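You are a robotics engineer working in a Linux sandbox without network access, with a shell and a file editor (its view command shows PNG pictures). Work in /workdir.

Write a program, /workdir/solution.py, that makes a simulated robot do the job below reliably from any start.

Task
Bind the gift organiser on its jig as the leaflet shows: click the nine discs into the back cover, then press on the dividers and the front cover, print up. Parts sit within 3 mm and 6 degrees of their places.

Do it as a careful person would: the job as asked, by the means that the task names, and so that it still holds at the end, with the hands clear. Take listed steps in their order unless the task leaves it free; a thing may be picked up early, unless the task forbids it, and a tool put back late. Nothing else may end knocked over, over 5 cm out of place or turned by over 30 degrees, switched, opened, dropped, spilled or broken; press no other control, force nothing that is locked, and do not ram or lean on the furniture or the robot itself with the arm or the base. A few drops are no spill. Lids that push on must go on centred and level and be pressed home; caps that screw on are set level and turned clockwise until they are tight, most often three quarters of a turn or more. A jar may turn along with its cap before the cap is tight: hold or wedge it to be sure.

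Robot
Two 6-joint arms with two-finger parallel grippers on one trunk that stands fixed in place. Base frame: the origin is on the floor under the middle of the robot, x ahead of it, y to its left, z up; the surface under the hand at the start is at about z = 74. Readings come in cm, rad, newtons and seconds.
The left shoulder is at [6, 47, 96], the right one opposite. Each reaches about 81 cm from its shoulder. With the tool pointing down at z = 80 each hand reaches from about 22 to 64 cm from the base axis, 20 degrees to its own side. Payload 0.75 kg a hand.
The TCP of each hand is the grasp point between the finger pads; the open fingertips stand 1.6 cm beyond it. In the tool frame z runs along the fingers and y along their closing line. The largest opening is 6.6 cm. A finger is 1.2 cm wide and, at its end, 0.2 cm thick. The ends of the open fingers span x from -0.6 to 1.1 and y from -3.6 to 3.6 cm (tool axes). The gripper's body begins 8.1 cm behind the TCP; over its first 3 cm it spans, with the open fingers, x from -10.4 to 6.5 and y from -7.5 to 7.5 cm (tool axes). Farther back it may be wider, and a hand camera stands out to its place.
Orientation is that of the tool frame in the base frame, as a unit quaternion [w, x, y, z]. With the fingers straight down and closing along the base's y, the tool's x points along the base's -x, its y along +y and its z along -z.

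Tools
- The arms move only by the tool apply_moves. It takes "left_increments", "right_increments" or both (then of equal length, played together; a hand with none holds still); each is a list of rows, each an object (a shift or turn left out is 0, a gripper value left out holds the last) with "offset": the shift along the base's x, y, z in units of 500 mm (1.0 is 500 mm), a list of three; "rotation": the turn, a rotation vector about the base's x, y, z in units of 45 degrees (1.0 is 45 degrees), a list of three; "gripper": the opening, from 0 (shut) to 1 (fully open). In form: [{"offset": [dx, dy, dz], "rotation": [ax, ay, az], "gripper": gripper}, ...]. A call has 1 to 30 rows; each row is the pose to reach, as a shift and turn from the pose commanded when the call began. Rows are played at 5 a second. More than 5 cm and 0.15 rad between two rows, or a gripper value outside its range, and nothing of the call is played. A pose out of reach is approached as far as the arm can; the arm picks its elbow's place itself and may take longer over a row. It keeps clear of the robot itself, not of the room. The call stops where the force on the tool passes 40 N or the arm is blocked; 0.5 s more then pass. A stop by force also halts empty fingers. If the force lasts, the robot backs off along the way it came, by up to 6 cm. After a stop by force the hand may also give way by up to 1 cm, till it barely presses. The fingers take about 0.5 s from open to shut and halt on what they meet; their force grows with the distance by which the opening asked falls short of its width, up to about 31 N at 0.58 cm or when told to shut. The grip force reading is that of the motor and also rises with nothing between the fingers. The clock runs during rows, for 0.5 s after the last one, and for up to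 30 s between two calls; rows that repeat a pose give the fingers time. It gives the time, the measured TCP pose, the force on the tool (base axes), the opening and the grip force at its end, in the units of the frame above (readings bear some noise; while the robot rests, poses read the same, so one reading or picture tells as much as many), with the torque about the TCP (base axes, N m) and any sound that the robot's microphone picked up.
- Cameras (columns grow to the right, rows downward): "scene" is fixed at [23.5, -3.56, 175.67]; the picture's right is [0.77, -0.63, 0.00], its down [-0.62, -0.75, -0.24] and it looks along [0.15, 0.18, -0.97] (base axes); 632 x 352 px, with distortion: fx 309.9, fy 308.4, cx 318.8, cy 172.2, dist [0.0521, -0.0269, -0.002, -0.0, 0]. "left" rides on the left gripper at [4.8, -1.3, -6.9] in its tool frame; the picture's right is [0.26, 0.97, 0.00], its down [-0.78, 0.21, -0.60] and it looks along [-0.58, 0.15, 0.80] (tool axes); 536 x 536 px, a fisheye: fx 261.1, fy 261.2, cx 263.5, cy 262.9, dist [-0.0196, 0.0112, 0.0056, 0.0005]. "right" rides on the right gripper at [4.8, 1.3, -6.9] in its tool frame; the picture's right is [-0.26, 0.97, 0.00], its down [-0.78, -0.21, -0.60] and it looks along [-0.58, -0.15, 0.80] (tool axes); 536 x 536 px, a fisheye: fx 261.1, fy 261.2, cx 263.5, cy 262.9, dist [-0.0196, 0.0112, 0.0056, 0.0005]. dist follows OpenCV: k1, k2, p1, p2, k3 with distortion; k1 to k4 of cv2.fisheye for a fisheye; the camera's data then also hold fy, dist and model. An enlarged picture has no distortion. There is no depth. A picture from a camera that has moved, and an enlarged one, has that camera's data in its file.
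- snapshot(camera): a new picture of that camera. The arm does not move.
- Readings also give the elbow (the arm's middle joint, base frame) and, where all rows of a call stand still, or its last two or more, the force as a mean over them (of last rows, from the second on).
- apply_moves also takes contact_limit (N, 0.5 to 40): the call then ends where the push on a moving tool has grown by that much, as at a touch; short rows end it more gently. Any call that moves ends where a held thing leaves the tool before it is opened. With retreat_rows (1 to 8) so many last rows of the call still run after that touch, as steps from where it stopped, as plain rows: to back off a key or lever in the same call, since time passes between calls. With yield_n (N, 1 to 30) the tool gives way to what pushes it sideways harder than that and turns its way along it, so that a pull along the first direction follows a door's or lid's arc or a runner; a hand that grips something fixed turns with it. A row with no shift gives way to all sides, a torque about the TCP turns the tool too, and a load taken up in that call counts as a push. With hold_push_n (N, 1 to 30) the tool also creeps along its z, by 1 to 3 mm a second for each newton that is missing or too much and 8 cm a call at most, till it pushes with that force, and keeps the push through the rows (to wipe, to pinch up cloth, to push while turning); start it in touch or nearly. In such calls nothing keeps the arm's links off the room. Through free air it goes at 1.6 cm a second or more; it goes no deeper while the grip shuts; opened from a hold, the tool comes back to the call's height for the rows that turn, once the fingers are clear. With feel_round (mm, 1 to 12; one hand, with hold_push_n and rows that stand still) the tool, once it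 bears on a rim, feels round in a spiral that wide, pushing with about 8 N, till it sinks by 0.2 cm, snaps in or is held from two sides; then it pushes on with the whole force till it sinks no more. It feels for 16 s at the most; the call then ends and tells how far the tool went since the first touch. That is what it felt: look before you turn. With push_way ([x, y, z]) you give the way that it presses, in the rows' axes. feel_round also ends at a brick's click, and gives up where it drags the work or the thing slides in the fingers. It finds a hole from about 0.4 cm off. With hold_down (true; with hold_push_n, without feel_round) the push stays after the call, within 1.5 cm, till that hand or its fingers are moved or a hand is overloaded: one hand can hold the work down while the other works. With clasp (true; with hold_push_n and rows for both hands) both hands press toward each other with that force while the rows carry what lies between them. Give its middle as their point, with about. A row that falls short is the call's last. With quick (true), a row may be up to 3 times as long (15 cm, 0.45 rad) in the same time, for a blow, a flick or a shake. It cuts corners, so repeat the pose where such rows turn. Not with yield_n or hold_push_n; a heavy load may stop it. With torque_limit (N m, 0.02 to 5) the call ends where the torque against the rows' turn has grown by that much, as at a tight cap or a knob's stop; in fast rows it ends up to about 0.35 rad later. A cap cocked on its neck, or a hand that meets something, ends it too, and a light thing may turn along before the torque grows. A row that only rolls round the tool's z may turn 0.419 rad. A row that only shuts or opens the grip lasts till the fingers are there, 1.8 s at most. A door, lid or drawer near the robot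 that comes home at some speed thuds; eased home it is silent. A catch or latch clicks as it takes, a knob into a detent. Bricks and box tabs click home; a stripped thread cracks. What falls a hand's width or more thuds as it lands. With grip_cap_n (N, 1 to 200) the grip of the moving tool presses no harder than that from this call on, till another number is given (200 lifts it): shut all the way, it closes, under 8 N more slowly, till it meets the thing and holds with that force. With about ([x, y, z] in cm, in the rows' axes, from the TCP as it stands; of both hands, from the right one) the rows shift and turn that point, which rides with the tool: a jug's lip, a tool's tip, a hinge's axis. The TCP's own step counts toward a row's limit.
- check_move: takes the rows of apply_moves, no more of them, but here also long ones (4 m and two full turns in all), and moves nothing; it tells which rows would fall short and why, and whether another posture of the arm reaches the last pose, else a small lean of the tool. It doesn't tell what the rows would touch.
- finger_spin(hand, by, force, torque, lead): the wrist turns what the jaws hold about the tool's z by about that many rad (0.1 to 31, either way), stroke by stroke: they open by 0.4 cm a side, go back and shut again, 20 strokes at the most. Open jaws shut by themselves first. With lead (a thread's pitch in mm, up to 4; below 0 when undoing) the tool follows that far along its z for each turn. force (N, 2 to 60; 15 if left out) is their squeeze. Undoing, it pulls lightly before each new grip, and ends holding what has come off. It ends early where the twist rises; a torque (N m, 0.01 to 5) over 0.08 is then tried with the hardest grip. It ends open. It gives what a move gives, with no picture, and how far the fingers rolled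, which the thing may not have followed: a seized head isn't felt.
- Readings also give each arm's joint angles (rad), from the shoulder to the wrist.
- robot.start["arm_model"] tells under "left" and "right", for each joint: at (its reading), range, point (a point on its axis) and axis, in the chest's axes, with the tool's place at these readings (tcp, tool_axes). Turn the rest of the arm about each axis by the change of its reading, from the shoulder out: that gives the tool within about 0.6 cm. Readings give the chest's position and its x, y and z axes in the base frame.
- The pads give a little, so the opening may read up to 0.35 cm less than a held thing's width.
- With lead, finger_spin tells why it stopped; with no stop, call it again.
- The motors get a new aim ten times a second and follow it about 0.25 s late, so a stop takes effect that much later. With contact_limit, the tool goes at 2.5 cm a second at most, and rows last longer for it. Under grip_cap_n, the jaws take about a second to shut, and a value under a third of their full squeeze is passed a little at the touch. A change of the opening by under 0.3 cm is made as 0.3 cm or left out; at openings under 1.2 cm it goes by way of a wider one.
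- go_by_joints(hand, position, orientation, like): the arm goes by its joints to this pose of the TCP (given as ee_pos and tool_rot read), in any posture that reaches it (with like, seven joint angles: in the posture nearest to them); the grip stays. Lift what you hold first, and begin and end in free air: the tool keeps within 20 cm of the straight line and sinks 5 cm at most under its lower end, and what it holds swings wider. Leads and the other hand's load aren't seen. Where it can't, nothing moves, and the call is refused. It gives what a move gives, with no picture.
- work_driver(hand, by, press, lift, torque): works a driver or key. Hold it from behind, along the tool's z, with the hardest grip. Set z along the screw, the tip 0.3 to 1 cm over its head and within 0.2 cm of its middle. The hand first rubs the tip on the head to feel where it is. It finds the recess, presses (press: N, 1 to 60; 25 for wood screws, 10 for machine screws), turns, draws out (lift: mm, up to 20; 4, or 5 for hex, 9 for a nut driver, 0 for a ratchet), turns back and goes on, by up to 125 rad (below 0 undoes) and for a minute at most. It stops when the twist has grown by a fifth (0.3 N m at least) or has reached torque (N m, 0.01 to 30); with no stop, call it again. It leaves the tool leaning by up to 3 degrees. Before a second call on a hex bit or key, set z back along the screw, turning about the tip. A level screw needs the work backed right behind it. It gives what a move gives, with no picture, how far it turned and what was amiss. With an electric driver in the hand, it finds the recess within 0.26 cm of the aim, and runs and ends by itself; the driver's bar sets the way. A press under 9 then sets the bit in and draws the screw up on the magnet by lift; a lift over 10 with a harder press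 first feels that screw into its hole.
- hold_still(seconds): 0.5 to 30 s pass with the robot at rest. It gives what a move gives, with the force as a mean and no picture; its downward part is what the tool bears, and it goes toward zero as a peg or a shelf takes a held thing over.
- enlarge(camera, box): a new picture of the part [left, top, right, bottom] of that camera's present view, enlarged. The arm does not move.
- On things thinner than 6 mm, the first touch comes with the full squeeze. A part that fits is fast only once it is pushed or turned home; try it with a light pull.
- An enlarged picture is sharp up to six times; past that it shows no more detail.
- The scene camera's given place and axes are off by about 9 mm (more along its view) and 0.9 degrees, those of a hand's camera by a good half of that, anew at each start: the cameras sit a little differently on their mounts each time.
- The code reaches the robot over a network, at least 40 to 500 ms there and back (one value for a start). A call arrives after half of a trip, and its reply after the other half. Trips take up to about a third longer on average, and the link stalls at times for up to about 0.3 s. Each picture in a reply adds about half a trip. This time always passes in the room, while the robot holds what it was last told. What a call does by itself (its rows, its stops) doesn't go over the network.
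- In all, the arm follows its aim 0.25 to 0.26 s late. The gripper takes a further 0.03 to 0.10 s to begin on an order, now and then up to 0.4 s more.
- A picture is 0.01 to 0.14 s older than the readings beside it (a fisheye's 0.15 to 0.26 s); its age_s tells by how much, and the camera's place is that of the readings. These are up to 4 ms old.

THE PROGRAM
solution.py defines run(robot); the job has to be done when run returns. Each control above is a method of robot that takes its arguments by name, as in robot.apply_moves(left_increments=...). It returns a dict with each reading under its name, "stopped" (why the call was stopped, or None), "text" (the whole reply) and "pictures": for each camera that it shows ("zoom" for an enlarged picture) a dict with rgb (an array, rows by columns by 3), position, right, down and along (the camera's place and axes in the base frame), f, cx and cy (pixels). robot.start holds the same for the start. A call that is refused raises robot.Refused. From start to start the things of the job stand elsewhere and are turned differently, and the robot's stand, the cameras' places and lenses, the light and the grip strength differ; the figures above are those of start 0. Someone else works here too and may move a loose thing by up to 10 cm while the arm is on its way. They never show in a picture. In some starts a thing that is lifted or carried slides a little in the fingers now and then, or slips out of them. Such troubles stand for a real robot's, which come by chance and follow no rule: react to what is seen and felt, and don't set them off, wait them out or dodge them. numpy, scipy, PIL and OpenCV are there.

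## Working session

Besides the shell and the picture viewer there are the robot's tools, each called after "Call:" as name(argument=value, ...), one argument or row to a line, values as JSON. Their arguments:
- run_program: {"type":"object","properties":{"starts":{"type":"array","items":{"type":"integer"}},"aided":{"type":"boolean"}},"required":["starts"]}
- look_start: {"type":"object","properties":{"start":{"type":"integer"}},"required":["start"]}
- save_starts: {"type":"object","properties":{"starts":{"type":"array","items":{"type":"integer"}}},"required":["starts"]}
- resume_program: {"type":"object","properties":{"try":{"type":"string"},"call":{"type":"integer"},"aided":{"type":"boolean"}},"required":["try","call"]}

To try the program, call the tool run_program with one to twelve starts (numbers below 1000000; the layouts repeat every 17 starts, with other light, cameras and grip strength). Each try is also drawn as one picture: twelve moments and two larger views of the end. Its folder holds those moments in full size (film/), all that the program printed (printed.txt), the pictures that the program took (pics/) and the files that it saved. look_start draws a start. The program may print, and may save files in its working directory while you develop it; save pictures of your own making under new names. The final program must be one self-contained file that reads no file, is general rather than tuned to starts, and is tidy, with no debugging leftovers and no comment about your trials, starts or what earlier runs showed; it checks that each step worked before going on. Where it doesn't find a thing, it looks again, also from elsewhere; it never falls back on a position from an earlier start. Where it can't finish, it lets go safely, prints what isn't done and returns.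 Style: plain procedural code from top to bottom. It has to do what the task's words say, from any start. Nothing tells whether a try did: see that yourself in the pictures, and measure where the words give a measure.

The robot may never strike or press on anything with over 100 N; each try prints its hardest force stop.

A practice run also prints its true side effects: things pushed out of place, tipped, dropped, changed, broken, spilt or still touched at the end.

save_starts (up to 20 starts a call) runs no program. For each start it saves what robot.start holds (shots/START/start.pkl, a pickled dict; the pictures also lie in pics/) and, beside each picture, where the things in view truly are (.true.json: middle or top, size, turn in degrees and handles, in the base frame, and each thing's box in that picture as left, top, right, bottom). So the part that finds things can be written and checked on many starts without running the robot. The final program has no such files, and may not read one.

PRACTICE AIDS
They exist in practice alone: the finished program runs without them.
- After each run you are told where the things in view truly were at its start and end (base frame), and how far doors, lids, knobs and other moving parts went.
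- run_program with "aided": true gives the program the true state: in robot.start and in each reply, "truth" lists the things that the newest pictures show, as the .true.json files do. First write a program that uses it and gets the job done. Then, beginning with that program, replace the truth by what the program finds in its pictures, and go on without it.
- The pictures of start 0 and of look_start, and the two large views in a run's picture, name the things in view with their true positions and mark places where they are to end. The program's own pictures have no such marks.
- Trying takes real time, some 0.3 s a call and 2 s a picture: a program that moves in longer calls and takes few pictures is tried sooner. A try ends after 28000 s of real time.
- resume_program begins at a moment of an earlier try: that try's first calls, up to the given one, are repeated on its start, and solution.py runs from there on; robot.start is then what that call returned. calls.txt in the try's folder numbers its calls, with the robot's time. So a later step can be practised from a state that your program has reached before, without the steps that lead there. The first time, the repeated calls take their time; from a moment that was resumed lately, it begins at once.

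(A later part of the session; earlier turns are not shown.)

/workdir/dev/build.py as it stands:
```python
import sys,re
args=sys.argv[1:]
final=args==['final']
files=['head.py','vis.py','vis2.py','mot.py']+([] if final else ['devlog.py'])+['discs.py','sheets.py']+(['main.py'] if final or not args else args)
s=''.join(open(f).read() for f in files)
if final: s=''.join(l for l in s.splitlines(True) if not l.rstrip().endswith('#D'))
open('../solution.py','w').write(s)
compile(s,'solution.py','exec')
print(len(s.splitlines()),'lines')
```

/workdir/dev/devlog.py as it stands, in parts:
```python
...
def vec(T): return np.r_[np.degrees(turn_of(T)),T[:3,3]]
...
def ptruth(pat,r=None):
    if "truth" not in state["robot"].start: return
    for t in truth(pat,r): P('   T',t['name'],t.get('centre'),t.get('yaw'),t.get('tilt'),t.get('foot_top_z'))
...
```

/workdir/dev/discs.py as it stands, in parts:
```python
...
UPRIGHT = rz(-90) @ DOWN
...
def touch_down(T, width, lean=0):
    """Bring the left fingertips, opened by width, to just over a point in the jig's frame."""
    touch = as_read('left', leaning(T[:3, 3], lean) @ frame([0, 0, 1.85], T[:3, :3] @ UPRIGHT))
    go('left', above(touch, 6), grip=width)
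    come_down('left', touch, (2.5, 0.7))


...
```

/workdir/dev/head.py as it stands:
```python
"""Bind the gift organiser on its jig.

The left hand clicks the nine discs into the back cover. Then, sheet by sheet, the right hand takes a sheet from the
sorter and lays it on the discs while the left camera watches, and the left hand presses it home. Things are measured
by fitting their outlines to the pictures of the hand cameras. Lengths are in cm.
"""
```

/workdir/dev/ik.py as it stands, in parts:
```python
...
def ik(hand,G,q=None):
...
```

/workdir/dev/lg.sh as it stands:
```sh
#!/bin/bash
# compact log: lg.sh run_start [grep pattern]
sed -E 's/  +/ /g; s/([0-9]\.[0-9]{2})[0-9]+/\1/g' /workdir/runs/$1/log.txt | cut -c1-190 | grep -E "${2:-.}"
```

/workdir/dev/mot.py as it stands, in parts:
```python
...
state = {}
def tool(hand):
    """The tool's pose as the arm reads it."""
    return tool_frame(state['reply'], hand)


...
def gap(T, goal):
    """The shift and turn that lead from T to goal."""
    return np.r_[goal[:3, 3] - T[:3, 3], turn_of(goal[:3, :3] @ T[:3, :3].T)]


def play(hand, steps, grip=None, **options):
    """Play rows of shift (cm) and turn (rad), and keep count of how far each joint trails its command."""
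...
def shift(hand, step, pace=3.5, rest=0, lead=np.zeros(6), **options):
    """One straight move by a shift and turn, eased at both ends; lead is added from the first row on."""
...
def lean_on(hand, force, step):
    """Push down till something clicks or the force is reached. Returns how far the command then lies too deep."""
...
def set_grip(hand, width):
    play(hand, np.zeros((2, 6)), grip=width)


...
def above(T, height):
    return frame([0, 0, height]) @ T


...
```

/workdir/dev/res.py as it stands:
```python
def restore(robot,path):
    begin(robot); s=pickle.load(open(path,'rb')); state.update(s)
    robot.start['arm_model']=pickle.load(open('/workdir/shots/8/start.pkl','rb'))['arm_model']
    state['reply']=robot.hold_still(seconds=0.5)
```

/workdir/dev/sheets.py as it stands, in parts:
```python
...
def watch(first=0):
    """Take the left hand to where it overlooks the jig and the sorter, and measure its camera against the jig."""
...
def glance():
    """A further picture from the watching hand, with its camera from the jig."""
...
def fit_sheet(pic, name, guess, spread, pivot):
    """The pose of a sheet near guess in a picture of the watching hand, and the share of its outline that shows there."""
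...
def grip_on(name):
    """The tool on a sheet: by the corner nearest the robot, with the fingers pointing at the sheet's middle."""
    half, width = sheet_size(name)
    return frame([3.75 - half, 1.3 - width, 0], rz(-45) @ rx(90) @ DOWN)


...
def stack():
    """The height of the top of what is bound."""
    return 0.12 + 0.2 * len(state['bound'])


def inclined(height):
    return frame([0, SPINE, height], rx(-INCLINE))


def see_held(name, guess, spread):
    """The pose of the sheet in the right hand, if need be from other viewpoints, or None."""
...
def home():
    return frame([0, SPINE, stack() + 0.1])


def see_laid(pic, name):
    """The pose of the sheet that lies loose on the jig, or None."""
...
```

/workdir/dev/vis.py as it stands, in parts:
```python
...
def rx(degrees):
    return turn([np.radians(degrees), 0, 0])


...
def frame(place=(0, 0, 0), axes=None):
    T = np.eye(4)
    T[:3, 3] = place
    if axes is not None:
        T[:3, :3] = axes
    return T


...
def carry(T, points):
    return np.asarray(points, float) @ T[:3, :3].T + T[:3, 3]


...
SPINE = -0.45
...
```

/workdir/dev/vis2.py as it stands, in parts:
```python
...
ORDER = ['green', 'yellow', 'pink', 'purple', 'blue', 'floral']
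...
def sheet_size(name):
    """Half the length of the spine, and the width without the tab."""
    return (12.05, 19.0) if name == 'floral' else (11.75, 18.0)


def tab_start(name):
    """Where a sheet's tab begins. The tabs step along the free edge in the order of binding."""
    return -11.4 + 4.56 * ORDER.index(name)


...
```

```bash
cd /workdir/dev && ./lg.sh 028_start20 | awk '/===== blue/,0' | head -120
```

```text
===== blue 697.9
 700.7 l [ 0.6 5.86 19.49] 9 g6.6 p [ 51.65 20.27 102.22] F [12.3, -4.6, -0.1] w 6.58 0.0 
watch [-0.18 -0.75 0.17 -0.04 -0.22 0.1 ] 0.94
sheet blue [-92.14 7.58 -7.63 1.51 -35.89 -1.28] 0.93 [-2.36 1.26 -0.21 -0.03 -0.09 0.58]
 703.7 r [ -0.65 2.44 -12.57] 6 g6.6 p [ 38.55 -11.57 100.03] F [-5.8, -13.4, -2.5] w 6.56 0.1 
 705.3 r [ 0.1 0.19 -2.96] 4 p [ 38.78 -11.26 97.52] F [0.6, 2.7, 4.5] w 6.56 0.0 
glance [ 0.01 0.02 0.02 -0.01 0.01 -0. ]
sheet blue [-92.23 7.61 -7.6 1.48 -35.92 -1.28] 0.93 [-2.45 0. -0.2 -0.02 -0.08 -0.02]
corner [-1.03 -1.47 -0.63 0.26 0.34 -0.49] 0.54 lean -0.05 0.55
 708.7 r [-0.15 -4.91 0.85] 4 g3.0 p [ 38.53 -16.05 97.03] F [6.1, 13.1, -0.5] w 2.96 0.1 
 710.8 r [ 1.46 -0.3 -3.14] 6 p [ 39.98 -16.29 95.47] F [0.3, 2.4, 5.4] w 2.96 0.1 
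stage [-0.24 -0.02 0.1 -0.08 0.08 -0.1 ]
 712.5 r [ 1.69 -0.45 -1.93] 5 p [ 41.75 -16.75 93.43] F [0.3, 2.1, 4.8] w 2.96 0.0 
stage [-0.14 -0.03 0.06 0.02 0.01 0.14]
 714.1 r [ 1.25 -0.09 -0.98] 5 p [ 42.74 -17.19 92.07] F [-6.4, -6.3, 1.8] w 2.96 0.0 
stage [ 0.37 0.32 -0.29 0.21 -0.21 0.05]
 715.6 r [ 0.97 0.02 -0.69] 4 p [ 43.68 -17.19 91.33] F [-7.2, -9.7, 1.5] w 2.96 0.1 
stage [ 0.17 -0.16 -0.06 0.05 -0.02 0.02]
glance [ 0.04 0. 0.01 -0. 0.03 -0.01]
sheet blue [-92.29 7.59 -7.65 1.49 -35.91 -1.29] 0.91 [-2.51 0.03 -0.25 -0.01 -0.07 0.01]
 718.2 r [0. 0. 0.] 2 g0.0 p [ 43.75 -17.08 91.35] F [-8.1, -9.1, 1.9] w 0.03 32.9 
 719.9 r [0.04 0.05 4.6 ] 5 p [ 43.89 -17.14 93.98] F [0.5, -1.5, -7.8] w 0.03 32.7 
 721.8 r [-0.15 -0.08 18.9 ] 6 p [ 44.27 -16.55 113.28] F [-1.2, -3.4, -7.0] w 0.03 32.9 
lifted [-0.47 -0.32 0.83 -0.61 0.7 0.01]
 724.0 r [-2.29 12.22 -1.86] 7 p [ 41.79 -4.74 112.93] F [1.1, 2.8, 4.6] w 0.03 33.4 
 726.4 r [ 0.37 12.56 -16.14] 9 p [42.05 7.62 96.32] F [-6.3, -17.7, -0.5] w 0.03 33.1 
glance [-0. -0.01 0.02 0.02 -0.01 -0.01]
sheet blue [-59.28 0.66 0.35 -0.56 -0.83 5.79] 0.82 [-1.28 0.39 0.6 -0.39 0.74 -0.53]
 728.9 r [ 0.41 -0.15 -2.28] 5 p [42.28 7.79 94.53] F [1.0, 3.2, 5.7] w 0.03 33.0 
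glance [-0.01 -0.02 0.02 0.03 -0.01 -0. ]
sheet blue [-58.05 0.12 0.43 -0.34 -0.34 4.19] 0.82 [ 0.04 0.11 0.16 -0.06 0.03 -0.06]
 731.2 r [ 0.22 -0.08 -1.03] 4 p [42.54 7.63 93.52] F [0.1, 3.7, 3.8] w 0.03 33.1 
glance [ 0. -0. 0.03 0.01 -0. -0.01]
sheet blue [-57.85 -0.23 -0.06 0.11 -0.49 3.27] 0.84 [-0.15 -0.1 0.12 0.02 -0. -0.01]
 734.1 r [-0.07 0.09 -1.32] 7 p [42.62 7.6 92.26] F [1.5, 3.1, 5.4] w 0.03 33.3 
glance [ 0. 0.02 0.02 -0.01 -0. -0.01]
sheet blue [-58.31 0.22 -0.2 0.15 -0.63 1.84] 0.95 [-0.26 -0.02 0.08 -0.01 0.08 0.01]
 736.4 r [-0.13 0.06 -0.63] 4 p [42.48 7.67 91.64] F [1.0, 3.1, 3.9] w 0.03 32.8 
glance [ 0.01 0.01 0.02 -0. 0. -0.01]
sheet blue [-57.98 0.09 -0.15 0.02 -0.5 1.31] 0.85 [ 0.11 -0.01 0.1 -0.01 -0.05 -0.02]
 T blue menu divider [49.4, 12.1, 86.0] -90.0 57 [78.0, 94.1]
 739.2 r [0. 0. 0.] 2 g1.0 p [42.53 7.64 91.63] F [1.8, 3.7, 1.2] w 1.03 0.1 
 745.1 r [ 6.53 -6.75 -7.76] 26 g6.6 p [48.63 0.84 82.59] F [5.7, 9.4, -0.7] w 6.6 0.0 
laid [ 0.28 0.95 -0.85 1.13 -0.43 0.6 ]
glance [ 0.02 0.01 0.01 -0.01 0.01 -0.01]
sheet blue [-11.31 -0.1 -0.71 0.05 -1.59 1.01] 0.92 [-11.31 -0.1 -0.71 0.05 -1.14 -0.21]
 747.8 r [ 0.09 -0.48 2.2 ] 6 p [48.64 0.16 83.31] F [9.3, 16.6, -6.2] w 6.6 0.1 
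glance [ 0.02 0.02 0. -0.01 0.01 -0.01]
sheet blue [-2.26 -0.13 -0.33 0.03 -1.59 1.07] 0.91 [-2.26 -0.13 -0.33 0.03 -1.14 -0.15]
 751.0 r [ 0.15 0.16 23.01] 8 p [ 49.36 0.91 107.45] F [-8.0, -11.8, -7.7] w 6.6 0.0 
 752.9 r [ -9.99 -14.49 4.35] 6 g6.6 p [ 39.65 -13.15 112.49] F [7.5, 11.0, 4.4] w 6.6 0.0 
 T blue menu divider [49.4, 6.7, 78.0] -90.0 3 [77.4, 78.6]
 755.7 l [ -1.99 -14.06 -18.19] 9 g0.0 p [49.26 6.73 85.99] F [-15.1, 11.0, 1.0] w 0.0 26.0 
 757.5 l [ 0.06 -0.24 -3.62] 6 p [49.56 6.35 82.69] F [-3.5, 3.9, 4.7] w 0.0 26.3 
 759.0 l [-0.01 0.01 -1.8 ] 4 p [49.51 6.14 81.01] F [3.1, -0.9, 4.9] w 0.0 25.3 
 760.3 l [ 0. 0. -0.25] 3 p [49.46 6.19 80.72] F [3.1, -1.1, 4.5] w 0.0 26.0 
 761.6 l [ 0. 0. -0.25] 3 p [49.43 6.22 80.49] F [-0.8, 0.6, 4.7] w 0.0 25.8 
 762.9 l [ 0. 0. -0.25] 3 p [49.45 6.23 80.33] F [-1.2, 2.2, 5.6] w 0.0 25.7 
 764.2 l [ 0. 0. -0.25] 3 p [49.46 6.22 80.32] F [-1.1, 1.8, 7.7] w 0.0 26.0 
 767.3 l [0.03 1.43 0. ] 12 {'hold_push_n': 3} p [49.47 6.38 80.28] F [5.5, -7.4, 11.1] w 0.0 25.6 
 770.1 l [0.02 1.27 0. ] 11 {'hold_push_n': 3} p [49.34 6.91 80.25] F [12.2, -15.7, 11.0] w 0.0 26.0 
 772.5 l [0.15 0.74 0. ] 8 {'hold_push_n': 3} p [49.31 7.38 80.2 ] F [9.3, -14.6, 11.1] w 0.0 25.9 
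 774.2 l [0.18 0.27 0. ] 5 {'hold_push_n': 3} p [49.36 7.46 80.19] F [6.0, -14.4, 10.3] w 0.0 25.7 
 776.3 l [0. 0. 7.] 7 p [49.11 9.69 82.95] F [0.1, 0.5, -6.8] w 0.0 25.7 
 T blue menu divider [49.4, 6.7, 78.0] -90.0 3 [77.4, 78.6]
 779.2 l [ 1.71 11.22 18.72] 10 g6.6 p [ 51.9 20.43 102.22] F [-2.0, -0.6, -6.5] w 6.6 0.1 
watch [-0.18 -0.5 0.1 0.09 -0.21 0.08] 0.83
sheet blue [-2.33 -0.48 -0.12 -0.02 -1.56 1.08] 0.95 [-2.33 -0.48 -0.12 -0.02 -1.11 -0.14]
 783.0 l [ -2.29 -14.14 -18.11] 9 g0.0 p [49.11 6.78 86.14] F [-14.6, 10.8, 0.9] w 0.0 25.4 
 784.9 l [ 0.14 -0.32 -3.76] 6 p [49.38 6.31 82.65] F [-0.5, 1.1, 5.2] w 0.0 26.1 
 786.5 l [ 0.21 0.18 -1.79] 5 p [49.58 6.32 81.05] F [2.8, -1.4, 4.2] w 0.0 25.9 
 787.9 l [ 0. 0. -0.25] 3 p [49.57 6.36 80.68] F [2.3, -1.8, 4.0] w 0.0 25.7 
 789.1 l [ 0. 0. -0.25] 3 p [49.57 6.37 80.48] F [0.6, -0.2, 4.1] w 0.0 26.0 
 790.4 l [ 0. 0. -0.25] 3 p [49.58 6.33 80.3 ] F [0.4, -0.2, 5.6] w 0.0 25.8 
 791.7 l [ 0. 0. -0.25] 3 p [49.6 6.32 80.28] F [-2.2, 2.9, 8.4] w 0.0 26.2 
 794.8 l [0.04 1.4 0. ] 12 {'hold_push_n': 3} p [49.59 6.52 80.26] F [8.7, -10.0, 11.4] w 0.0 25.9 
 797.7 l [0.05 1.2 0. ] 11 {'hold_push_n': 3} p [49.52 6.91 80.24] F [12.5, -17.1, 10.1] w 0.0 25.7 
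 800.0 l [0.12 0.81 0. ] 8 {'hold_push_n': 3} p [49.51 7.47 80.21] F [11.8, -17.3, 10.7] w 0.0 25.6 
 801.5 l [0.13 0.25 0. ] 4 {'hold_push_n': 3} p [49.52 7.55 80.18] F [10.2, -16.4, 11.7] w 0.0 25.5 
 803.5 l [0. 0. 7.] 7 p [49.26 9.84 82.8 ] F [-0.9, 0.6, -7.4] w 0.0 25.8 
 T blue menu divider [49.4, 6.7, 78.0] -90.0 3 [77.4, 78.6]
 806.5 l [ 1.56 11.07 18.87] 10 g6.6 p [ 51.81 20.35 102.25] F [-0.6, 0.2, -7.2] w 6.6 0.1 
watch [-0.09 -0.49 0.12 0.1 -0.23 0.11] 0.84
sheet blue [-2.45 -0.45 -0.16 -0.02 -1.57 1.05] 0.95 [-2.45 -0.45 -0.16 -0.02 -1.12 -0.17]
 810.2 l [ -2.2 -14.07 -18.15] 9 g0.0 p [49.19 6.67 86.22] F [-14.6, 12.4, 2.9] w 0.0 26.2 
 812.1 l [ 0.11 -0.15 -3.85] 6 p [49.49 6.45 82.68] F [-3.2, 0.8, 4.2] w 0.0 25.9 
 813.6 l [ 0.01 -0.1 -1.79] 4 p [49.6 6.32 81.01] F [2.6, -1.0, 4.6] w 0.0 25.8 
 814.8 l [ 0. 0. -0.25] 3 p [49.52 6.39 80.51] F [-8.2, 7.1, 2.4] w 0.0 26.1 
 816.1 l [ 0. 0. -0.25] 3 p [49.47 6.42 80.31] F [-6.3, 5.8, 4.7] w 0.0 26.1 
 817.4 l [ 0. 0. -0.25] 3 p [49.48 6.4 80.3 ] F [-4.6, 4.1, 7.2] w 0.0 26.0 
 820.5 l [0.05 1.41 0. ] 12 {'hold_push_n': 3} p [49.51 6.47 80.28] F [10.5, -10.9, 11.6] w 0.0 25.5 
 823.4 l [0.02 1.34 0. ] 11 {'hold_push_n': 3} p [49.41 6.96 80.27] F [14.3, -16.6, 10.4] w 0.0 25.6 
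 825.7 l [0.12 0.85 0. ] 8 {'hold_push_n': 3} p [49.39 7.41 80.21] F [12.2, -16.0, 12.0] w 0.0 25.9 
 827.4 l [0.14 0.4 0. ] 5 {'hold_push_n': 3} p [49.38 7.74 80.2 ] F [9.2, -16.0, 10.9] w 0.0 25.7 
 829.5 l [0. 0. 7.] 7 p [49.15 9.97 82.88] F [-0.6, 0.3, -7.2] w 0.0 25.6 
 T blue menu divider [49.4, 6.7, 78.0] -90.0 3 [77.4, 78.6]
 832.5 l [ 1.67 10.94 18.79] 10 g6.6 p [ 51.7 20.36 102.02] F [-1.1, -0.7, -6.7] w 6.56 0.0 
watch [-0.17 -0.62 0.18 -0. -0.19 0.1 ] 0.83
sheet blue [-2.41 -0.29 -0.22 0.02 -1.56 1.04] 0.96 [-2.41 -0.29 -0.22 0.02 -1.11 -0.18]
 836.2 l [ -2.08 -14.07 -17.93] 9 g0.0 p [49.15 6.69 86.27] F [-10.6, 9.6, 2.1] w 0.0 23.2 
 838.3 l [ 0.18 -0.17 -3.91] 7 p [49.57 6.36 82.88] F [0.4, 0.0, 5.2] w 0.0 23.3 
 839.8 l [-0.02 0.01 -1.99] 4 p [49.62 6.38 80.85] F [3.9, -1.7, 4.1] w 0.0 23.1 
 841.0 l [ 0. 0. -0.25] 3 p [49.59 6.38 80.63] F [1.4, -0.6, 4.4] w 0.0 22.5 
 842.3 l [ 0. 0. -0.25] 3 p [49.61 6.4 80.41] F [1.6, -0.5, 4.5] w 0.0 23.0 
 843.6 l [ 0. 0. -0.25] 3 p [49.59 6.39 80.31] F [0.7, 0.2, 7.0] w 0.0 23.4 
 846.7 l [0.03 1.4 0. ] 12 {'hold_push_n': 3} p [49.63 6.48 80.27] F [6.1, -7.0, 11.4] w 0.0 23.7 
 849.6 l [-0.01 1.31 0. ] 11 {'hold_push_n': 3} p [49.47 7.05 80.22] F [12.9, -15.8, 11.2] w 0.0 23.4 
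 851.9 l [0.15 0.74 0. ] 8 {'hold_push_n': 3} p [49.45 7.43 80.22] F [10.8, -14.8, 10.6] w 0.0 23.9 
 853.5 l [0.17 0.36 0. ] 5 {'hold_push_n': 3} p [49.49 7.63 80.21] F [10.6, -16.0, 11.3] w 0.0 23.3 
 855.6 l [0. 0. 7.] 7 p [49.27 9.88 82.84] F [-1.1, 0.4, -7.4] w 0.0 23.5 
 T blue menu divider [49.4, 6.7, 78.0] -90.0 3 [77.4, 78.6]
 858.8 l [ 1.55 11.03 18.83] 10 g6.6 p [ 51.77 20.41 102.24] F [0.1, -2.0, -7.9] w 6.56 0.0 
watch [-0.15 -0.6 0.14 0.01 -0.23 0.12] 0.83
sheet blue [-4.24 -0.24 -0.11 -0. -1.68 0.83] 0.91 [-4.24 -0.24 -0.11 -0. -1.23 -0.39]
 862.5 l [ -2.14 -14.21 -18.03] 9 g0.0 p [49.26 6.69 86.22] F [-14.6, 10.3, 1.1] w 0.0 25.9 
 864.4 l [ 0.1 -0.22 -3.74] 6 p [49.52 6.17 82.95] F [2.3, 0.2, 5.1] w 0.0 26.0 
 865.9 l [-0.02 0.06 -1.95] 4 p [49.49 6.18 81.05] F [3.2, -2.6, 4.4] w 0.0 26.0 
 867.2 l [ 0. 0. -0.25] 3 p [49.48 6.19 80.8 ] F [2.3, -2.8, 5.0] w 0.0 25.7 
 868.4 l [ 0. 0. -0.25] 3 p [49.47 6.2 80.5 ] F [0.5, 0.0, 4.0] w 0.0 25.9 
 869.7 l [ 0. 0. -0.25] 3 p [49.5 6.19 80.35] F [2.2, -1.7, 5.5] w 0.0 26.2 
```

```bash
cd /workdir/dev && python3 -c "
import cv2,numpy as np
d='../runs/029_start20/pics/'
ims=[cv2.resize(cv2.imread(d+'%d_zoom.png'%n),(560,560)) for n in (593,596,599,602,605,611)]
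cv2.imwrite('/tmp/a.png',np.vstack([np.hstack(ims[:3]),np.hstack(ims[3:])]))"
```

```text
(no output)
```

View /tmp/a.png

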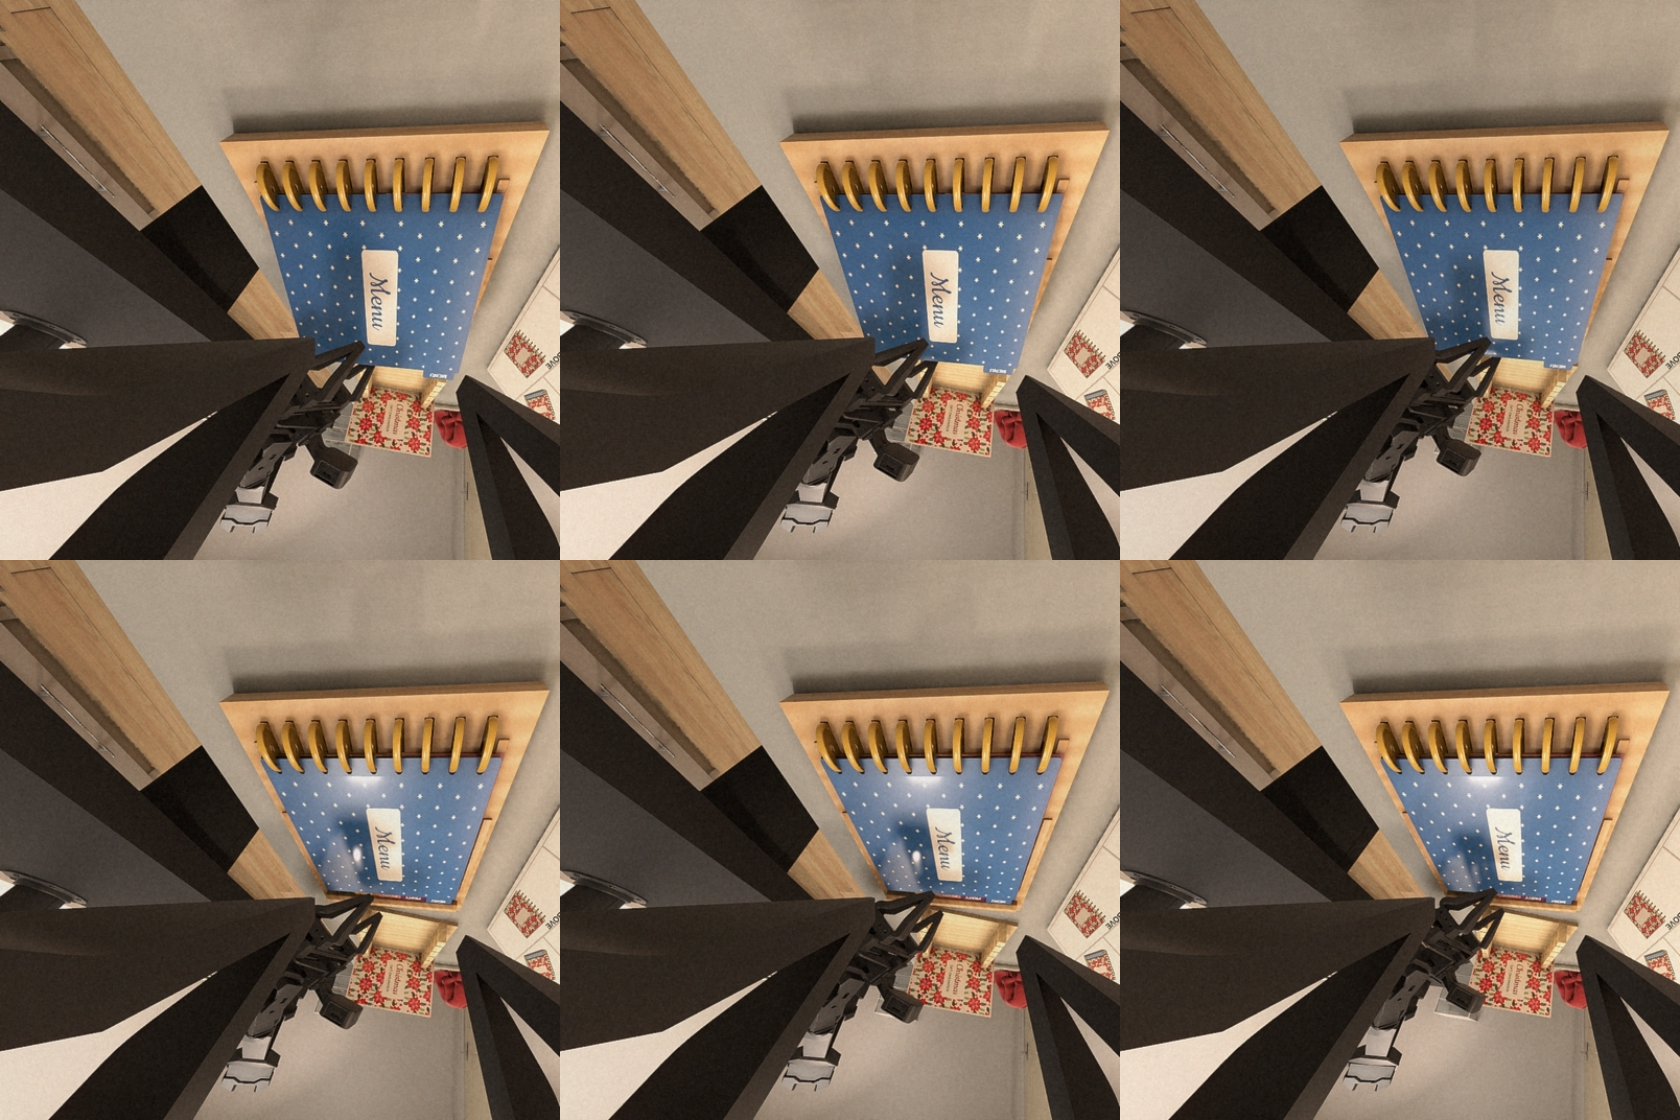

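```bash
cd /workdir/dev && cat > e17.py <<'EOF'

def ladder(name, S, last, lean_end, stops):
    grip, start = grip_on(name), tool('right')
    width = sheet_size(name)[1] + (name == ORDER[0])
    slide = np.clip(tab_start(name) + 5.4, 0, 6.5)
    hinge = carry(S, [grip[0, 3], 0, 0])
    steep = np.degrees(np.arctan2(-S[2, 1], S[1, 1]))
    def slope(degrees): return rx(-degrees) @ [0, -1, 0]
    def jaws(u): return min(1.0 + 14 * u, 6.6)
    def pose(u):
        done = min(u, 1)
        lean = steep + (lean_end - steep) * done
        foot = hinge + done * (np.array([hinge[0], SPINE, stack() + 0.2]) - hinge)
        rests = foot + width * slope(steep + (last - steep) * done) + [slide * min(u / 0.55, 1), 0, 0]
        on_finger = (width + grip[1, 3] + 1.7) * (1 - done ** 2)
        place = rests + (1.7 - on_finger) * slope(lean) + jaws(u) / 2 * (rx(-lean) @ [0, 0, 1]) - [0, 4 * (u - done), 0]
        return frame(start[:3, 3] + place - carry(S, grip[:3, 3]), rx(steep - lean) @ start[:3, :3])
    set_grip('right', jaws(0))
    u0=0; cur=S
    for u1 in stops:
        st=np.arange(u0+0.05,u1+0.01,0.05)
        play('right',[gap(pose(u0),pose(u)) for u in np.r_[st,st[-1]]],grip=[jaws(u) for u in st])
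        u0=u1
        pic=glance()
        g=frame([0,SPINE-0.2,stack()+.3],rx(-(steep + (last - steep) * min(u1,1))))
        f=[fit_sheet(pic,name,gg,[4,2,3,.4,.7,.4],(0,0,0)) for gg in (g,above(home(),.2))]
        cur,sh=max(f,key=lambda a:a[1])
        print('U',u1,vec(cur),round(sh,2),state['reply']['text'].count('thud'))
        if cur[2,1]>-0.1: break
    return cur

def run(robot):
    restore(robot,'/workdir/runs/028_start20/state13.pkl')
    state['slots']={5:'floral'}
    watch()
    S=see_held('blue',inclined(1.3),[2,2,2,.5,.5,.5])
    ladder('blue',S,27,74,[.7,.8,.9,1.0,1.1,1.2,1.3,1.4])
    ptruth('blue')
EOF
python3 build.py res.py e17.py
```

```text
1325 lines
```

Call:
resume_program(
  try="028_start20",
  call=510,
  aided=true,
)

```text
start 20: the program ran to its end; ended at 759 s after 16 calls; force stops 0; side effects: none; picture: runs/030_start20/film.png
truly, at the start (base frame, cm): gold binding disc middle [43.4, 39.5, 76.3], turned -87.0 degrees; gold binding disc middle [43.7, 34.3, 76.3], turned -87.0 degrees; gold binding disc middle [44.0, 29.1, 76.3], turned -87.0 degrees; gold binding disc middle [50.4, 39.9, 76.3], turned -87.0 degrees; gold binding disc middle [50.7, 34.7, 76.3], turned -87.0 degrees; gold binding disc middle [51.0, 29.5, 76.3], turned -87.0 degrees; gold binding disc middle [57.3, 40.3, 76.3], turned -87.0 degrees; gold binding disc middle [57.6, 35.1, 76.3], turned -87.0 degrees; gold binding disc middle [57.9, 29.9, 76.3], turned -87.0 degrees; green budget divider middle [50.4, -20.8, 84.7], turned 81.0 degrees; yellow gifts divider middle [51.8, -11.9, 84.7], turned 81.0 degrees; pink cards divider middle [49.9, -23.8, 84.7], turned 81.0 degrees; purple party divider middle [51.3, -14.9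, 84.7], turned 81.0 degrees; blue menu divider middle [50.9, -17.9, 84.7], turned 81.0 degrees; floral front cover middle [49.5, -26.8, 84.7], turned -99.0 degrees; disc holder middle [50.7, 34.7, 74.8], turned -87.0 degrees
truly, at the end (base frame, cm): gold binding disc middle [54.5, 17.8, 77.2], turned -89.0 degrees; gold binding disc middle [46.9, 17.8, 77.2], turned -90.0 degrees; gold binding disc middle [39.3, 17.8, 77.2], turned -90.0 degrees; gold binding disc middle [57.1, 17.8, 77.2], turned -89.0 degrees; gold binding disc middle [49.4, 17.8, 77.2], turned -90.0 degrees; gold binding disc middle [41.8, 17.8, 77.2], turned -90.0 degrees; gold binding disc middle [59.6, 17.8, 77.2], turned -90.0 degrees; gold binding disc middle [52.0, 17.8, 77.2], turned -90.0 degrees; gold binding disc middle [44.4, 17.8, 77.2], turned -90.0 degrees; green budget divider middle [49.4, 7.8, 76.8], turned -90.0 degrees; yellow gifts divider middle [49.4, 7.8, 77.0], turned -90.0 degrees; pink cards divider middle [49.5, 7.8, 77.2], turned -90.0 degrees; purple party divider middle [49.4, 7.8, 77.4], turned -90.0 degrees; blue menu divider middle [49.5, 7.8, 77.6], turned -89.0 degrees; floral front cover middle [49.6, -26.7, 84.7], turned -99.0 degrees; red check back cover middle [49.4, 7.8, 76.7], turned -90.0 degrees
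U 0.7 [-32.49  -0.02  -0.19   0.01  -0.29   0.83] 0.91 0
U 0.8 [-28.36  -0.01  -0.17   0.01  -0.28   0.89] 0.92 0
U 0.9 [-24.94   0.01  -0.16   0.01  -0.27   0.9 ] 0.95 0
U 1.0 [-21.58   0.03  -0.12   0.01  -0.26   0.94] 0.93 0
U 1.1 [ 0.19 -0.36  0.58 -0.04 -0.43  1.14] 0.9 0
```

```bash
cd /workdir/dev && ./lg.sh 030_start20 ' r \[|^sheet' ; ./lg.sh 029_start20 ' r \[' 
```

```text
sheet blue [-58.18 -0.19 -0.16 -0.08 -0.54 1.14] 0.80 [-0.18 -0.09 -0.22 -0.15 0.12 -0.12]
 742.9 r [0. 0. 0.] 2 g1.0 p [42.42 7.7 91.41] F [0.8, 5.3, 4.1] w 1.03 0.1 
 746.6 r [ 6.5 -3.03 -2.45] 15 g6.6 p [48.71 4.74 88.33] F [3.2, 6.1, 1.5] w 6.6 0.0 
sheet blue [-32.49 -0.02 -0.19 0.01 -0.29 0.83] 0.90 [ 3.86 0.03 -0.19 0.01 0.52 -0.1 ]
sheet blue [-7.25 -1.99 0.76 -0.02 0.24 2.22] 0.48 [-7.25 -1.99 0.76 -0.02 0.69 1. ]
 749.3 r [ 0. -0.66 -0.46] 3 g6.6 p [48.69 4.04 87.48] F [4.4, 9.0, -0.1] w 6.6 0.0 
sheet blue [-28.36 -0.01 -0.17 0.01 -0.28 0.89] 0.91 [ 4.88 0.03 -0.16 0.01 0.49 -0.07]
sheet blue [-4.44 -1.2 0.53 -0.03 0.44 2.72] 0.53 [-4.44 -1.2 0.53 -0.03 0.89 1.5 ]
 752.1 r [ 0. -0.62 -0.43] 3 g6.6 p [48.71 3.41 86.82] F [5.1, 11.0, 0.2] w 6.6 0.1 
sheet blue [-24.94 0.01 -0.16 0.01 -0.27 0.9 ] 0.94 [ 5.18 0.05 -0.15 0.01 0.49 -0.09]
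sheet blue [-3.61 -1.11 0.49 -0.02 0.3 2.34] 0.47 [-3.61 -1.11 0.49 -0.02 0.75 1.12]
 754.8 r [ 0. -0.56 -0.39] 3 g6.6 p [48.64 2.86 86.42] F [5.5, 7.2, -2.0] w 6.6 0.2 
sheet blue [-21.58 0.03 -0.12 0.01 -0.26 0.94] 0.93 [ 5.42 0.06 -0.1 0.01 0.47 -0.07]
sheet blue [-21.44 0.03 -0.11 0.01 -0.25 0.97] 0.93 [-21.44 0.03 -0.11 0.01 0.2 -0.25]
 757.5 r [ 0. -0.4 0. ] 3 g6.6 p [48.57 2.27 85.6 ] F [10.0, 16.2, -2.7] w 6.6 0.0 
sheet blue [-21.68 0.94 2.88 -0.13 -0.49 0.23] 0.47 [ 5.31 0.24 3. -0.13 0.59 -0.81]
sheet blue [ 0.19 -0.36 0.58 -0.04 -0.43 1.14] 0.90 [ 0.19 -0.36 0.58 -0.04 0.02 -0.08]
 748.1 r [0. 0. 0.] 2 g1.0 p [42.44 7.65 91.23] F [1.0, 3.0, 2.6] w 1.03 0.1 
 750.3 r [ 1.18 -0.58 -0.43] 2 g2.4 p [43.28 7.03 90.77] F [-8.7, -16.5, 1.9] w 2.42 0.4 
 752.6 r [ 1.18 -0.52 -0.5 ] 2 g3.8 p [44.46 6.55 90.23] F [-7.8, -15.8, 1.4] w 3.81 0.5 
 754.8 r [ 1.18 -0.45 -0.56] 2 g5.2 p [45.69 6.1 89.7 ] F [-9.7, -16.4, 1.5] w 5.18 0.2 
 757.1 r [ 1.18 -0.38 -0.61] 2 g6.6 p [46.8 5.71 89.1 ] F [-9.4, -17.4, 1.0] w 6.6 0.0 
 759.3 r [ 1.18 -0.93 -0.95] 2 g6.6 p [48.02 4.71 88.23] F [-5.9, -8.2, 3.1] w 6.6 0.1 
 761.7 r [ 0.59 -0.86 -0.95] 2 g6.6 p [48.73 4.05 87.51] F [-3.2, -4.6, 3.0] w 6.6 0.0 
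 763.9 r [ 0. -0.77 -0.94] 2 g6.6 p [48.71 3.33 86.55] F [2.0, 3.6, 3.3] w 6.6 0.1 
 766.2 r [ 0. -0.68 -0.92] 2 g6.6 p [48.79 2.65 85.84] F [1.5, 3.7, 3.2] w 6.6 0.1 
 768.4 r [ 0. -0.57 -0.9 ] 2 g6.6 p [48.85 2.15 84.9 ] F [0.7, -0.6, 3.3] w 6.6 0.1 
 770.8 r [ 0. -0.46 -0.86] 2 g6.6 p [48.79 1.67 84.06] F [0.0, -0.4, 3.6] w 6.6 0.0 
 773.0 r [ 0. -0.4 0. ] 2 g6.6 p [48.68 1.11 83.3 ] F [2.9, 7.3, 2.2] w 6.6 0.0 
 775.2 r [ 0. -0.4 0. ] 2 g6.6 p [48.58 0.56 82.56] F [6.0, 11.5, -1.1] w 6.6 0.1 
```

```bash
cd /workdir/dev && grep -nE ' 7(4[5-9]|5[0-6])\.' ../runs/028_start20/calls.txt | cut -c1-120 | head -20; cat ik.py
```

```text
512:512 745.1 s apply_moves
513:513 745.3 s snapshot
514:514 747.8 s apply_moves
515:515 748.1 s snapshot
516:516 751.0 s apply_moves
517:517 752.9 s apply_moves
518:518 753.1 s snapshot
519:519 755.7 s apply_moves
from dbg import *
AM=shot(8)['arm_model']
JO=[0,1,3,4,5,6]
def fk(hand,q,full=False):
    arm=AM[hand]; T=np.eye(4); pts=[];axs=[]
    for j,a in zip(JO,q):
        p,ax=np.array(arm['point'][j]),np.array(arm['axis'][j])
        pts.append(carry(T,p)); axs.append(T[:3,:3]@ax)
        T=T@frame(p,turn(ax*(a-arm['at'][j])))@frame(-p)
    E=T@frame(arm['tcp'],np.array(arm['tool_axes']).T)
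    J=np.vstack([np.cross(axs,E[:3,3]-np.array(pts)).T,np.array(axs).T])
    E=frame([0,0,96])@E
    return (E,J,np.array(pts)+[0,0,96]) if full else (E,J)
def ik(hand,G,q=None):
    rng=np.array(AM[hand]['range'])[JO]
    q=np.array(AM[hand]['at'])[JO] if q is None else q.copy()
    for _ in range(150):
        E,J=fk(hand,q); e=np.r_[G[:3,3]-E[:3,3],20*turn_of(G[:3,:3]@E[:3,:3].T)]
        J=J*np.r_[1,1,1,20,20,20][:,None]
        d=np.linalg.solve(J.T@J+2*np.eye(6),J.T@e); q=np.clip(q+d/max(1,np.abs(d).max()/.2),rng[:,0],rng[:,1])
        if np.linalg.norm(e)<.01: break
    pts=fk(hand,q,True)[2]
    return q,np.linalg.norm(e),np.linalg.norm(pts[3]-pts[1])
DOWN=np.diag([-1.,1,-1]); UPRIGHT=rz(-90)@DOWN
if __name__=='__main__':
    print(np.array(AM['right']['range'])[JO].T)
    E,J,p=fk('right',np.array(AM['right']['at'])[JO],True); print(E,p,np.linalg.norm(np.diff(np.vstack([p,E[:3,3]]),axis=0),axis=1))
    for i in range(17):
        t=json.load(open(glob.glob(f'/workdir/shots/{i}/pics/*scene.true.json')[0]))
        t=t if isinstance(t,list) else t.get('things',t)
        d={x['name'].split()[0]:x for x in t}
        c,y=d['red']['centre'],d['yellow']
        print(i,c[0],round(c[1]+9.95,2),'sorter',np.round(np.array(y['centre'][:2])-[c[0],c[1]+9.95],1),y['yaw'])
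```

```bash
cd /workdir/dev && cat > t.py <<'EOF'
from ik import *
for y in (-12,-15,-17,-18.5):
  for lean in (12,25,35,45):
    out=[]
    for h in (0,6):
        G=frame([49.4,17.75+y,78.5+h],rx(-lean))@frame([0,0,1.85],UPRIGHT)
        q,e,r=ik('left',G); out+= [round(e,2),round(r,1)]
    print(y,lean,out)
EOF
python3 t.py
cat > e18.py <<'EOF'

def stroke(S, spot, force, lean):
    spot = frame([0, spot, 0])
    way = (frame([0, SPINE + 0.3, 0]) @ spot - S @ spot)[:3, 3] * [1, 1, 0]
    touch_down(S @ spot, 0, lean)
    lean_on('left', 6, 0.25)
    goal = frame(tool('left')[:3, 3] + way, tool('left')[:3, :3])
    for _ in range(4):
        step = gap(tool('left'), goal) * [1, 1, 0, 0, 0, 1]
        if step[:3] @ way < 0.15 * np.linalg.norm(way):
            break
        shift('left', step, pace=0.15, rest=2, hold_push_n=force)
    shift('left', [0, 0, 7], pace=1.0)

def run(robot):
    restore(robot,'/workdir/runs/028_start20/state13.pkl')
    state['slots']={5:'floral'}
    S=see_laid(watch(),'blue'); print(vec(S))
    for spot,force in ((-16.5,3),(-16.5,8),(-10.5,12),(-4,12)):
        stroke(S,spot,force,25)
        S=see_laid(watch(),'blue'); print(spot,force,vec(S),state['snaps'])
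        if S[1,3]>-0.9: break
EOF
python3 build.py res.py e18.py
```

```text
-12 12 [np.float64(0.0), np.float64(47.7), np.float64(0.0), np.float64(48.3)]
-12 25 [np.float64(0.0), np.float64(45.3), np.float64(0.0), np.float64(45.8)]
-12 35 [np.float64(0.0), np.float64(43.8), np.float64(0.01), np.float64(44.1)]
-12 45 [np.float64(0.0), np.float64(42.6), np.float64(0.0), np.float64(42.7)]
-15 12 [np.float64(0.0), np.float64(49.3), np.float64(0.01), np.float64(49.8)]
-15 25 [np.float64(0.0), np.float64(46.8), np.float64(0.01), np.float64(47.2)]
-15 35 [np.float64(0.0), np.float64(45.2), np.float64(0.01), np.float64(45.5)]
-15 45 [np.float64(0.0), np.float64(43.9), np.float64(0.0), np.float64(44.0)]
-17 12 [np.float64(0.01), np.float64(50.4), np.float64(0.3), np.float64(50.6)]
-17 25 [np.float64(0.0), np.float64(47.8), np.float64(0.0), np.float64(48.3)]
-17 35 [np.float64(0.0), np.float64(46.1), np.float64(0.01), np.float64(46.4)]
-17 45 [np.float64(0.0), np.float64(44.8), np.float64(0.0), np.float64(44.9)]
-18.5 12 [np.float64(5.59), np.float64(50.6), np.float64(1.61), np.float64(50.5)]
-18.5 25 [np.float64(0.01), np.float64(48.6), np.float64(0.0), np.float64(49.0)]
-18.5 35 [np.float64(0.0), np.float64(46.9), np.float64(0.01), np.float64(47.2)]
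-18.5 45 [np.float64(0.0), np.float64(45.5), np.float64(0.0), np.float64(45.6)]
1309 lines
```

Call:
resume_program(
  try="028_start20",
  call=518,
  aided=true,
)

```text
start 20: the program ran to its end; ended at 786 s after 18 calls; force stops 0; side effects: none; picture: runs/031_start20/film.png
truly, at the start (base frame, cm): gold binding disc middle [43.4, 39.5, 76.3], turned -87.0 degrees; gold binding disc middle [43.7, 34.3, 76.3], turned -87.0 degrees; gold binding disc middle [44.0, 29.1, 76.3], turned -87.0 degrees; gold binding disc middle [50.4, 39.9, 76.3], turned -87.0 degrees; gold binding disc middle [50.7, 34.7, 76.3], turned -87.0 degrees; gold binding disc middle [51.0, 29.5, 76.3], turned -87.0 degrees; gold binding disc middle [57.3, 40.3, 76.3], turned -87.0 degrees; gold binding disc middle [57.6, 35.1, 76.3], turned -87.0 degrees; gold binding disc middle [57.9, 29.9, 76.3], turned -87.0 degrees; green budget divider middle [50.4, -20.8, 84.7], turned 81.0 degrees; yellow gifts divider middle [51.8, -11.9, 84.7], turned 81.0 degrees; pink cards divider middle [49.9, -23.8, 84.7], turned 81.0 degrees; purple party divider middle [51.3, -14.9, 84.7], turned 81.0 degrees; blue menu divider middle [50.9, -17.9, 84.7], turned 81.0 degrees; floral front cover middle [49.5, -26.8, 84.7], turned -99.0 degrees; disc holder middle [50.7, 34.7, 74.8], turned -87.0 degrees
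truly, at the end (base frame, cm): gold binding disc middle [54.5, 17.8, 77.2], turned -89.0 degrees; gold binding disc middle [46.9, 17.8, 77.2], turned -90.0 degrees; gold binding disc middle [39.2, 17.8, 77.2], turned -90.0 degrees; gold binding disc middle [57.0, 17.8, 77.2], turned -89.0 degrees; gold binding disc middle [49.4, 17.8, 77.2], turned -90.0 degrees; gold binding disc middle [41.8, 17.8, 77.2], turned -90.0 degrees; gold binding disc middle [59.6, 17.9, 77.2], turned -90.0 degrees; gold binding disc middle [51.9, 17.8, 77.2], turned -90.0 degrees; gold binding disc middle [44.3, 17.8, 77.2], turned -90.0 degrees; green budget divider middle [49.4, 7.8, 76.8], turned -90.0 degrees; yellow gifts divider middle [49.4, 7.8, 77.0], turned -90.0 degrees; pink cards divider middle [49.5, 7.8, 77.2], turned -90.0 degrees; purple party divider middle [49.4, 7.8, 77.4], turned -90.0 degrees; blue menu divider middle [49.4, 7.9, 77.6], turned -90.0 degrees; floral front cover middle [49.6, -26.7, 84.7], turned -99.0 degrees; red check back cover middle [49.4, 7.8, 76.7], turned -90.0 degrees
[-4.16  0.08 -0.36  0.03 -1.7   0.83]
-16.5 3 [ 0.08  0.   -0.38 -0.   -0.41  1.02] 13
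```

```bash
cd /workdir/dev; for s in 0 1 2 5 6 7 12; do echo start $s; ./lg.sh 028_start$s | awk '/===== floral/,0' | grep -E '^sheet|^corner' | head -6 | cut -c1-110; done
```

```text
start 0
sheet floral [-90.71 -3.86 3.76 0.09 -43.27 -1.1 ] 0.67 [-0.77 1.36 -0.02 0.24 -0.27 0.02]
sheet floral [-90.85 -3.84 3.8 0.07 -43.24 -1.08] 0.68 [-0.91 -0.01 0.01 -0.01 -0.29 0.06]
corner [ 0.26 -0.78 0.29 -0.01 -0.08 -0.27] 0.64 lean 0.63 0.72
sheet floral [-90.69 -4.39 4.4 0.06 -43.14 -1.04] 0.65 [-0.76 -0.74 0.04 0. -0.33 0.08]
sheet floral [-59.53 -1.29 -0.88 0.27 -0.76 6.58] 0.65 [-1.54 -0.67 -1.33 -0.15 0.4 -0.11]
sheet floral [-59.53 -1.29 -0.88 0.27 -0.76 6.58] 0.65 [-1.53 -0.67 -1.33 0.06 0.2 -0.25]
start 1
sheet floral [-90.18 6.41 -6.38 -2.37 -44.1 -0.99] 0.70 [-0.35 -0.4 -0.01 0.26 -0.38 -0.07]
sheet floral [-90.07 6.27 -6.26 -2.4 -44.08 -1.01] 0.71 [-0.23 -0.16 -0.01 -0.04 -0.36 -0.01]
corner [-0.39 1.08 0.67 0.06 0.12 0.23] 0.71 lean -0.01 0.70
sheet floral [-90.07 6.37 -6.52 -2.37 -44.01 -0.99] 0.69 [-0.23 0.22 -0.11 0.01 -0.38 0.08]
sheet floral [-58.7 -1.22 -1.74 0.68 -0.75 7.05] 0.66 [-0.7 -0.22 -2.03 0.05 0.11 -0.04]
sheet floral [-58.69 -1.23 -1.74 0.68 -0.75 7.05] 0.66 [-0.7 -0.23 -0.03 0.06 0.1 -0.12]
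start 2
sheet floral [-89.37 7.34 -7.24 -1.05 -43.33 -1.04] 0.68 [ 0.4 0.32 0.09 -0.06 -0.33 0.25]
sheet floral [-89.01 6.69 -6.74 -1.08 -43.23 -1.07] 0.65 [ 0.81 -0.73 0.03 -0.06 -0.3 0.03]
corner [ 0.19 1.31 0.12 0.09 0.06 -0.01] 0.68 lean 0.00 0.71
sheet floral [-89.63 7.4 -7.38 -1.1 -43.38 -1.06] 0.67 [ 0.15 0.85 0.03 0.01 -0.31 -0.05]
sheet floral [-57.26 1.27 -1.33 -0.04 -0.64 7.45] 0.64 [ 0.73 1.68 -0.53 -0.2 -0.4 0.1 ]
sheet floral [-57.28 1.27 -1.33 -0.04 -0.64 7.45] 0.64 [ 0.72 1.68 -0.53 0.18 -0.18 -0.03]
start 5
sheet floral [-89.57 0.27 -0.39 -0.96 -44.59 -0.97] 0.55 [ 0.43 -0.15 -0.07 0.16 -0.4 0.34]
sheet floral [-89.44 -0.63 0.3 -0.96 -44.61 -0.98] 0.56 [ 0.55 5.41 -0.23 0.33 -0.39 1.42]
sheet floral [-89.7 -0.25 -0.07 -1. -44.61 -0.92] 0.57 [ 0.3 0.48 -0.21 -0.04 -0.45 0.05]
sheet floral [-89.61 -0.95 0.48 -1. -44.65 -0.94] 0.57 [ 0.37 5.09 -0.32 0.27 -0.43 1.41]
corner [ 0.24 1.5 -0.13 -0.19 0.14 -0.09] 0.61 lean -0.01 0.61
sheet floral [-89.99 -0.32 -0.1 -1. -44.65 -0.91] 0.56 [ 0.01 0.77 -0.27 0. -0.46 0.06]
start 6
sheet floral [-89.33 -4.84 4.86 0.49 -44.41 -1.01] 0.70 [ 0.58 0.95 -0.02 0.11 -0.36 0.15]
sheet floral [-89.17 -4.83 4.75 0.46 -44.36 -0.98] 0.69 [ 0.73 0.07 -0.09 -0.03 -0.39 0.04]
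corner [-0.21 0.64 0.29 -0.27 0.08 -0.2 ] 0.69 lean -0.01 0.68
sheet floral [-89.16 -5.16 4.96 0.51 -44.31 -0.97] 0.64 [ 0.72 -0.34 -0.16 0.04 -0.4 0.04]
sheet floral [-57.14 2.51 4.89 -0.82 -0.55 6.81] 0.70 [ 0.82 -0.17 5.27 0.84 -0.58 -0.47]
sheet floral [-59.18 0.23 0.58 -0.23 -0.9 3.47] 0.72 [-0.66 0.35 0.21 0.09 0.23 -0.28]
start 7
sheet floral [-89.41 0.21 -0.41 -1.79 -44.44 -1.06] 0.68 [ 0.59 0.06 -0.12 0.19 -0.31 0.04]
sheet floral [-89.41 0.28 -0.32 -1.86 -44.37 -1.02] 0.68 [ 0.59 -0.02 -0.02 -0.05 -0.35 0.07]
corner [ 0.37 1.4 0.93 0.02 0.06 -0.23] 0.57 lean 0.01 0.57
sheet floral [-89.65 0.6 -0.65 -1.85 -44.45 -1.03] 0.65 [ 0.35 0.42 -0.03 0.01 -0.34 -0.04]
sheet floral [-57.41 1.1 -1.86 0.4 -1.28 7.7 ] 0.63 [ 0.59 1.79 -1.04 0.08 -0.88 -0.25]
sheet floral [-57.4 1.1 -1.85 0.4 -1.28 7.7 ] 0.63 [ 0.59 1.79 -1.04 -0.07 -0.13 -0.43]
start 12
sheet floral [-89.11 -10.91 10.55 1.86 -45.31 -1.08] 0.64 [ 0.39 -0.25 -0.28 0.56 -0.29 0.11]
sheet floral [-89.17 -11.04 10.77 1.8 -45.33 -1.09] 0.61 [ 0.33 -0.23 -0.21 -0.05 -0.28 0. ]
sheet floral [-89.29 -1.72 3.37 1.62 -45.16 -1.07] 0.52 [ 0.62 -9.25 1.08 -0.28 -0.3 -0.05]
sheet floral [-89.55 -8.39 8.51 1.86 -45.44 -1.11] 0.56 [ 0.16 -7.51 0.07 0.07 -0.26 -0.21]
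sheet floral [-89.28 -7.08 7.54 1.83 -45.53 -1.16] 0.56 [ 0.5 -9.32 0.29 -0.12 -0.21 0.4 ]
sheet floral [-89.07 -10.54 10.21 1.85 -45.29 -1.07] 0.61 [ 0.48 -3.91 -0.25 -0.01 -0.3 0.23]
```

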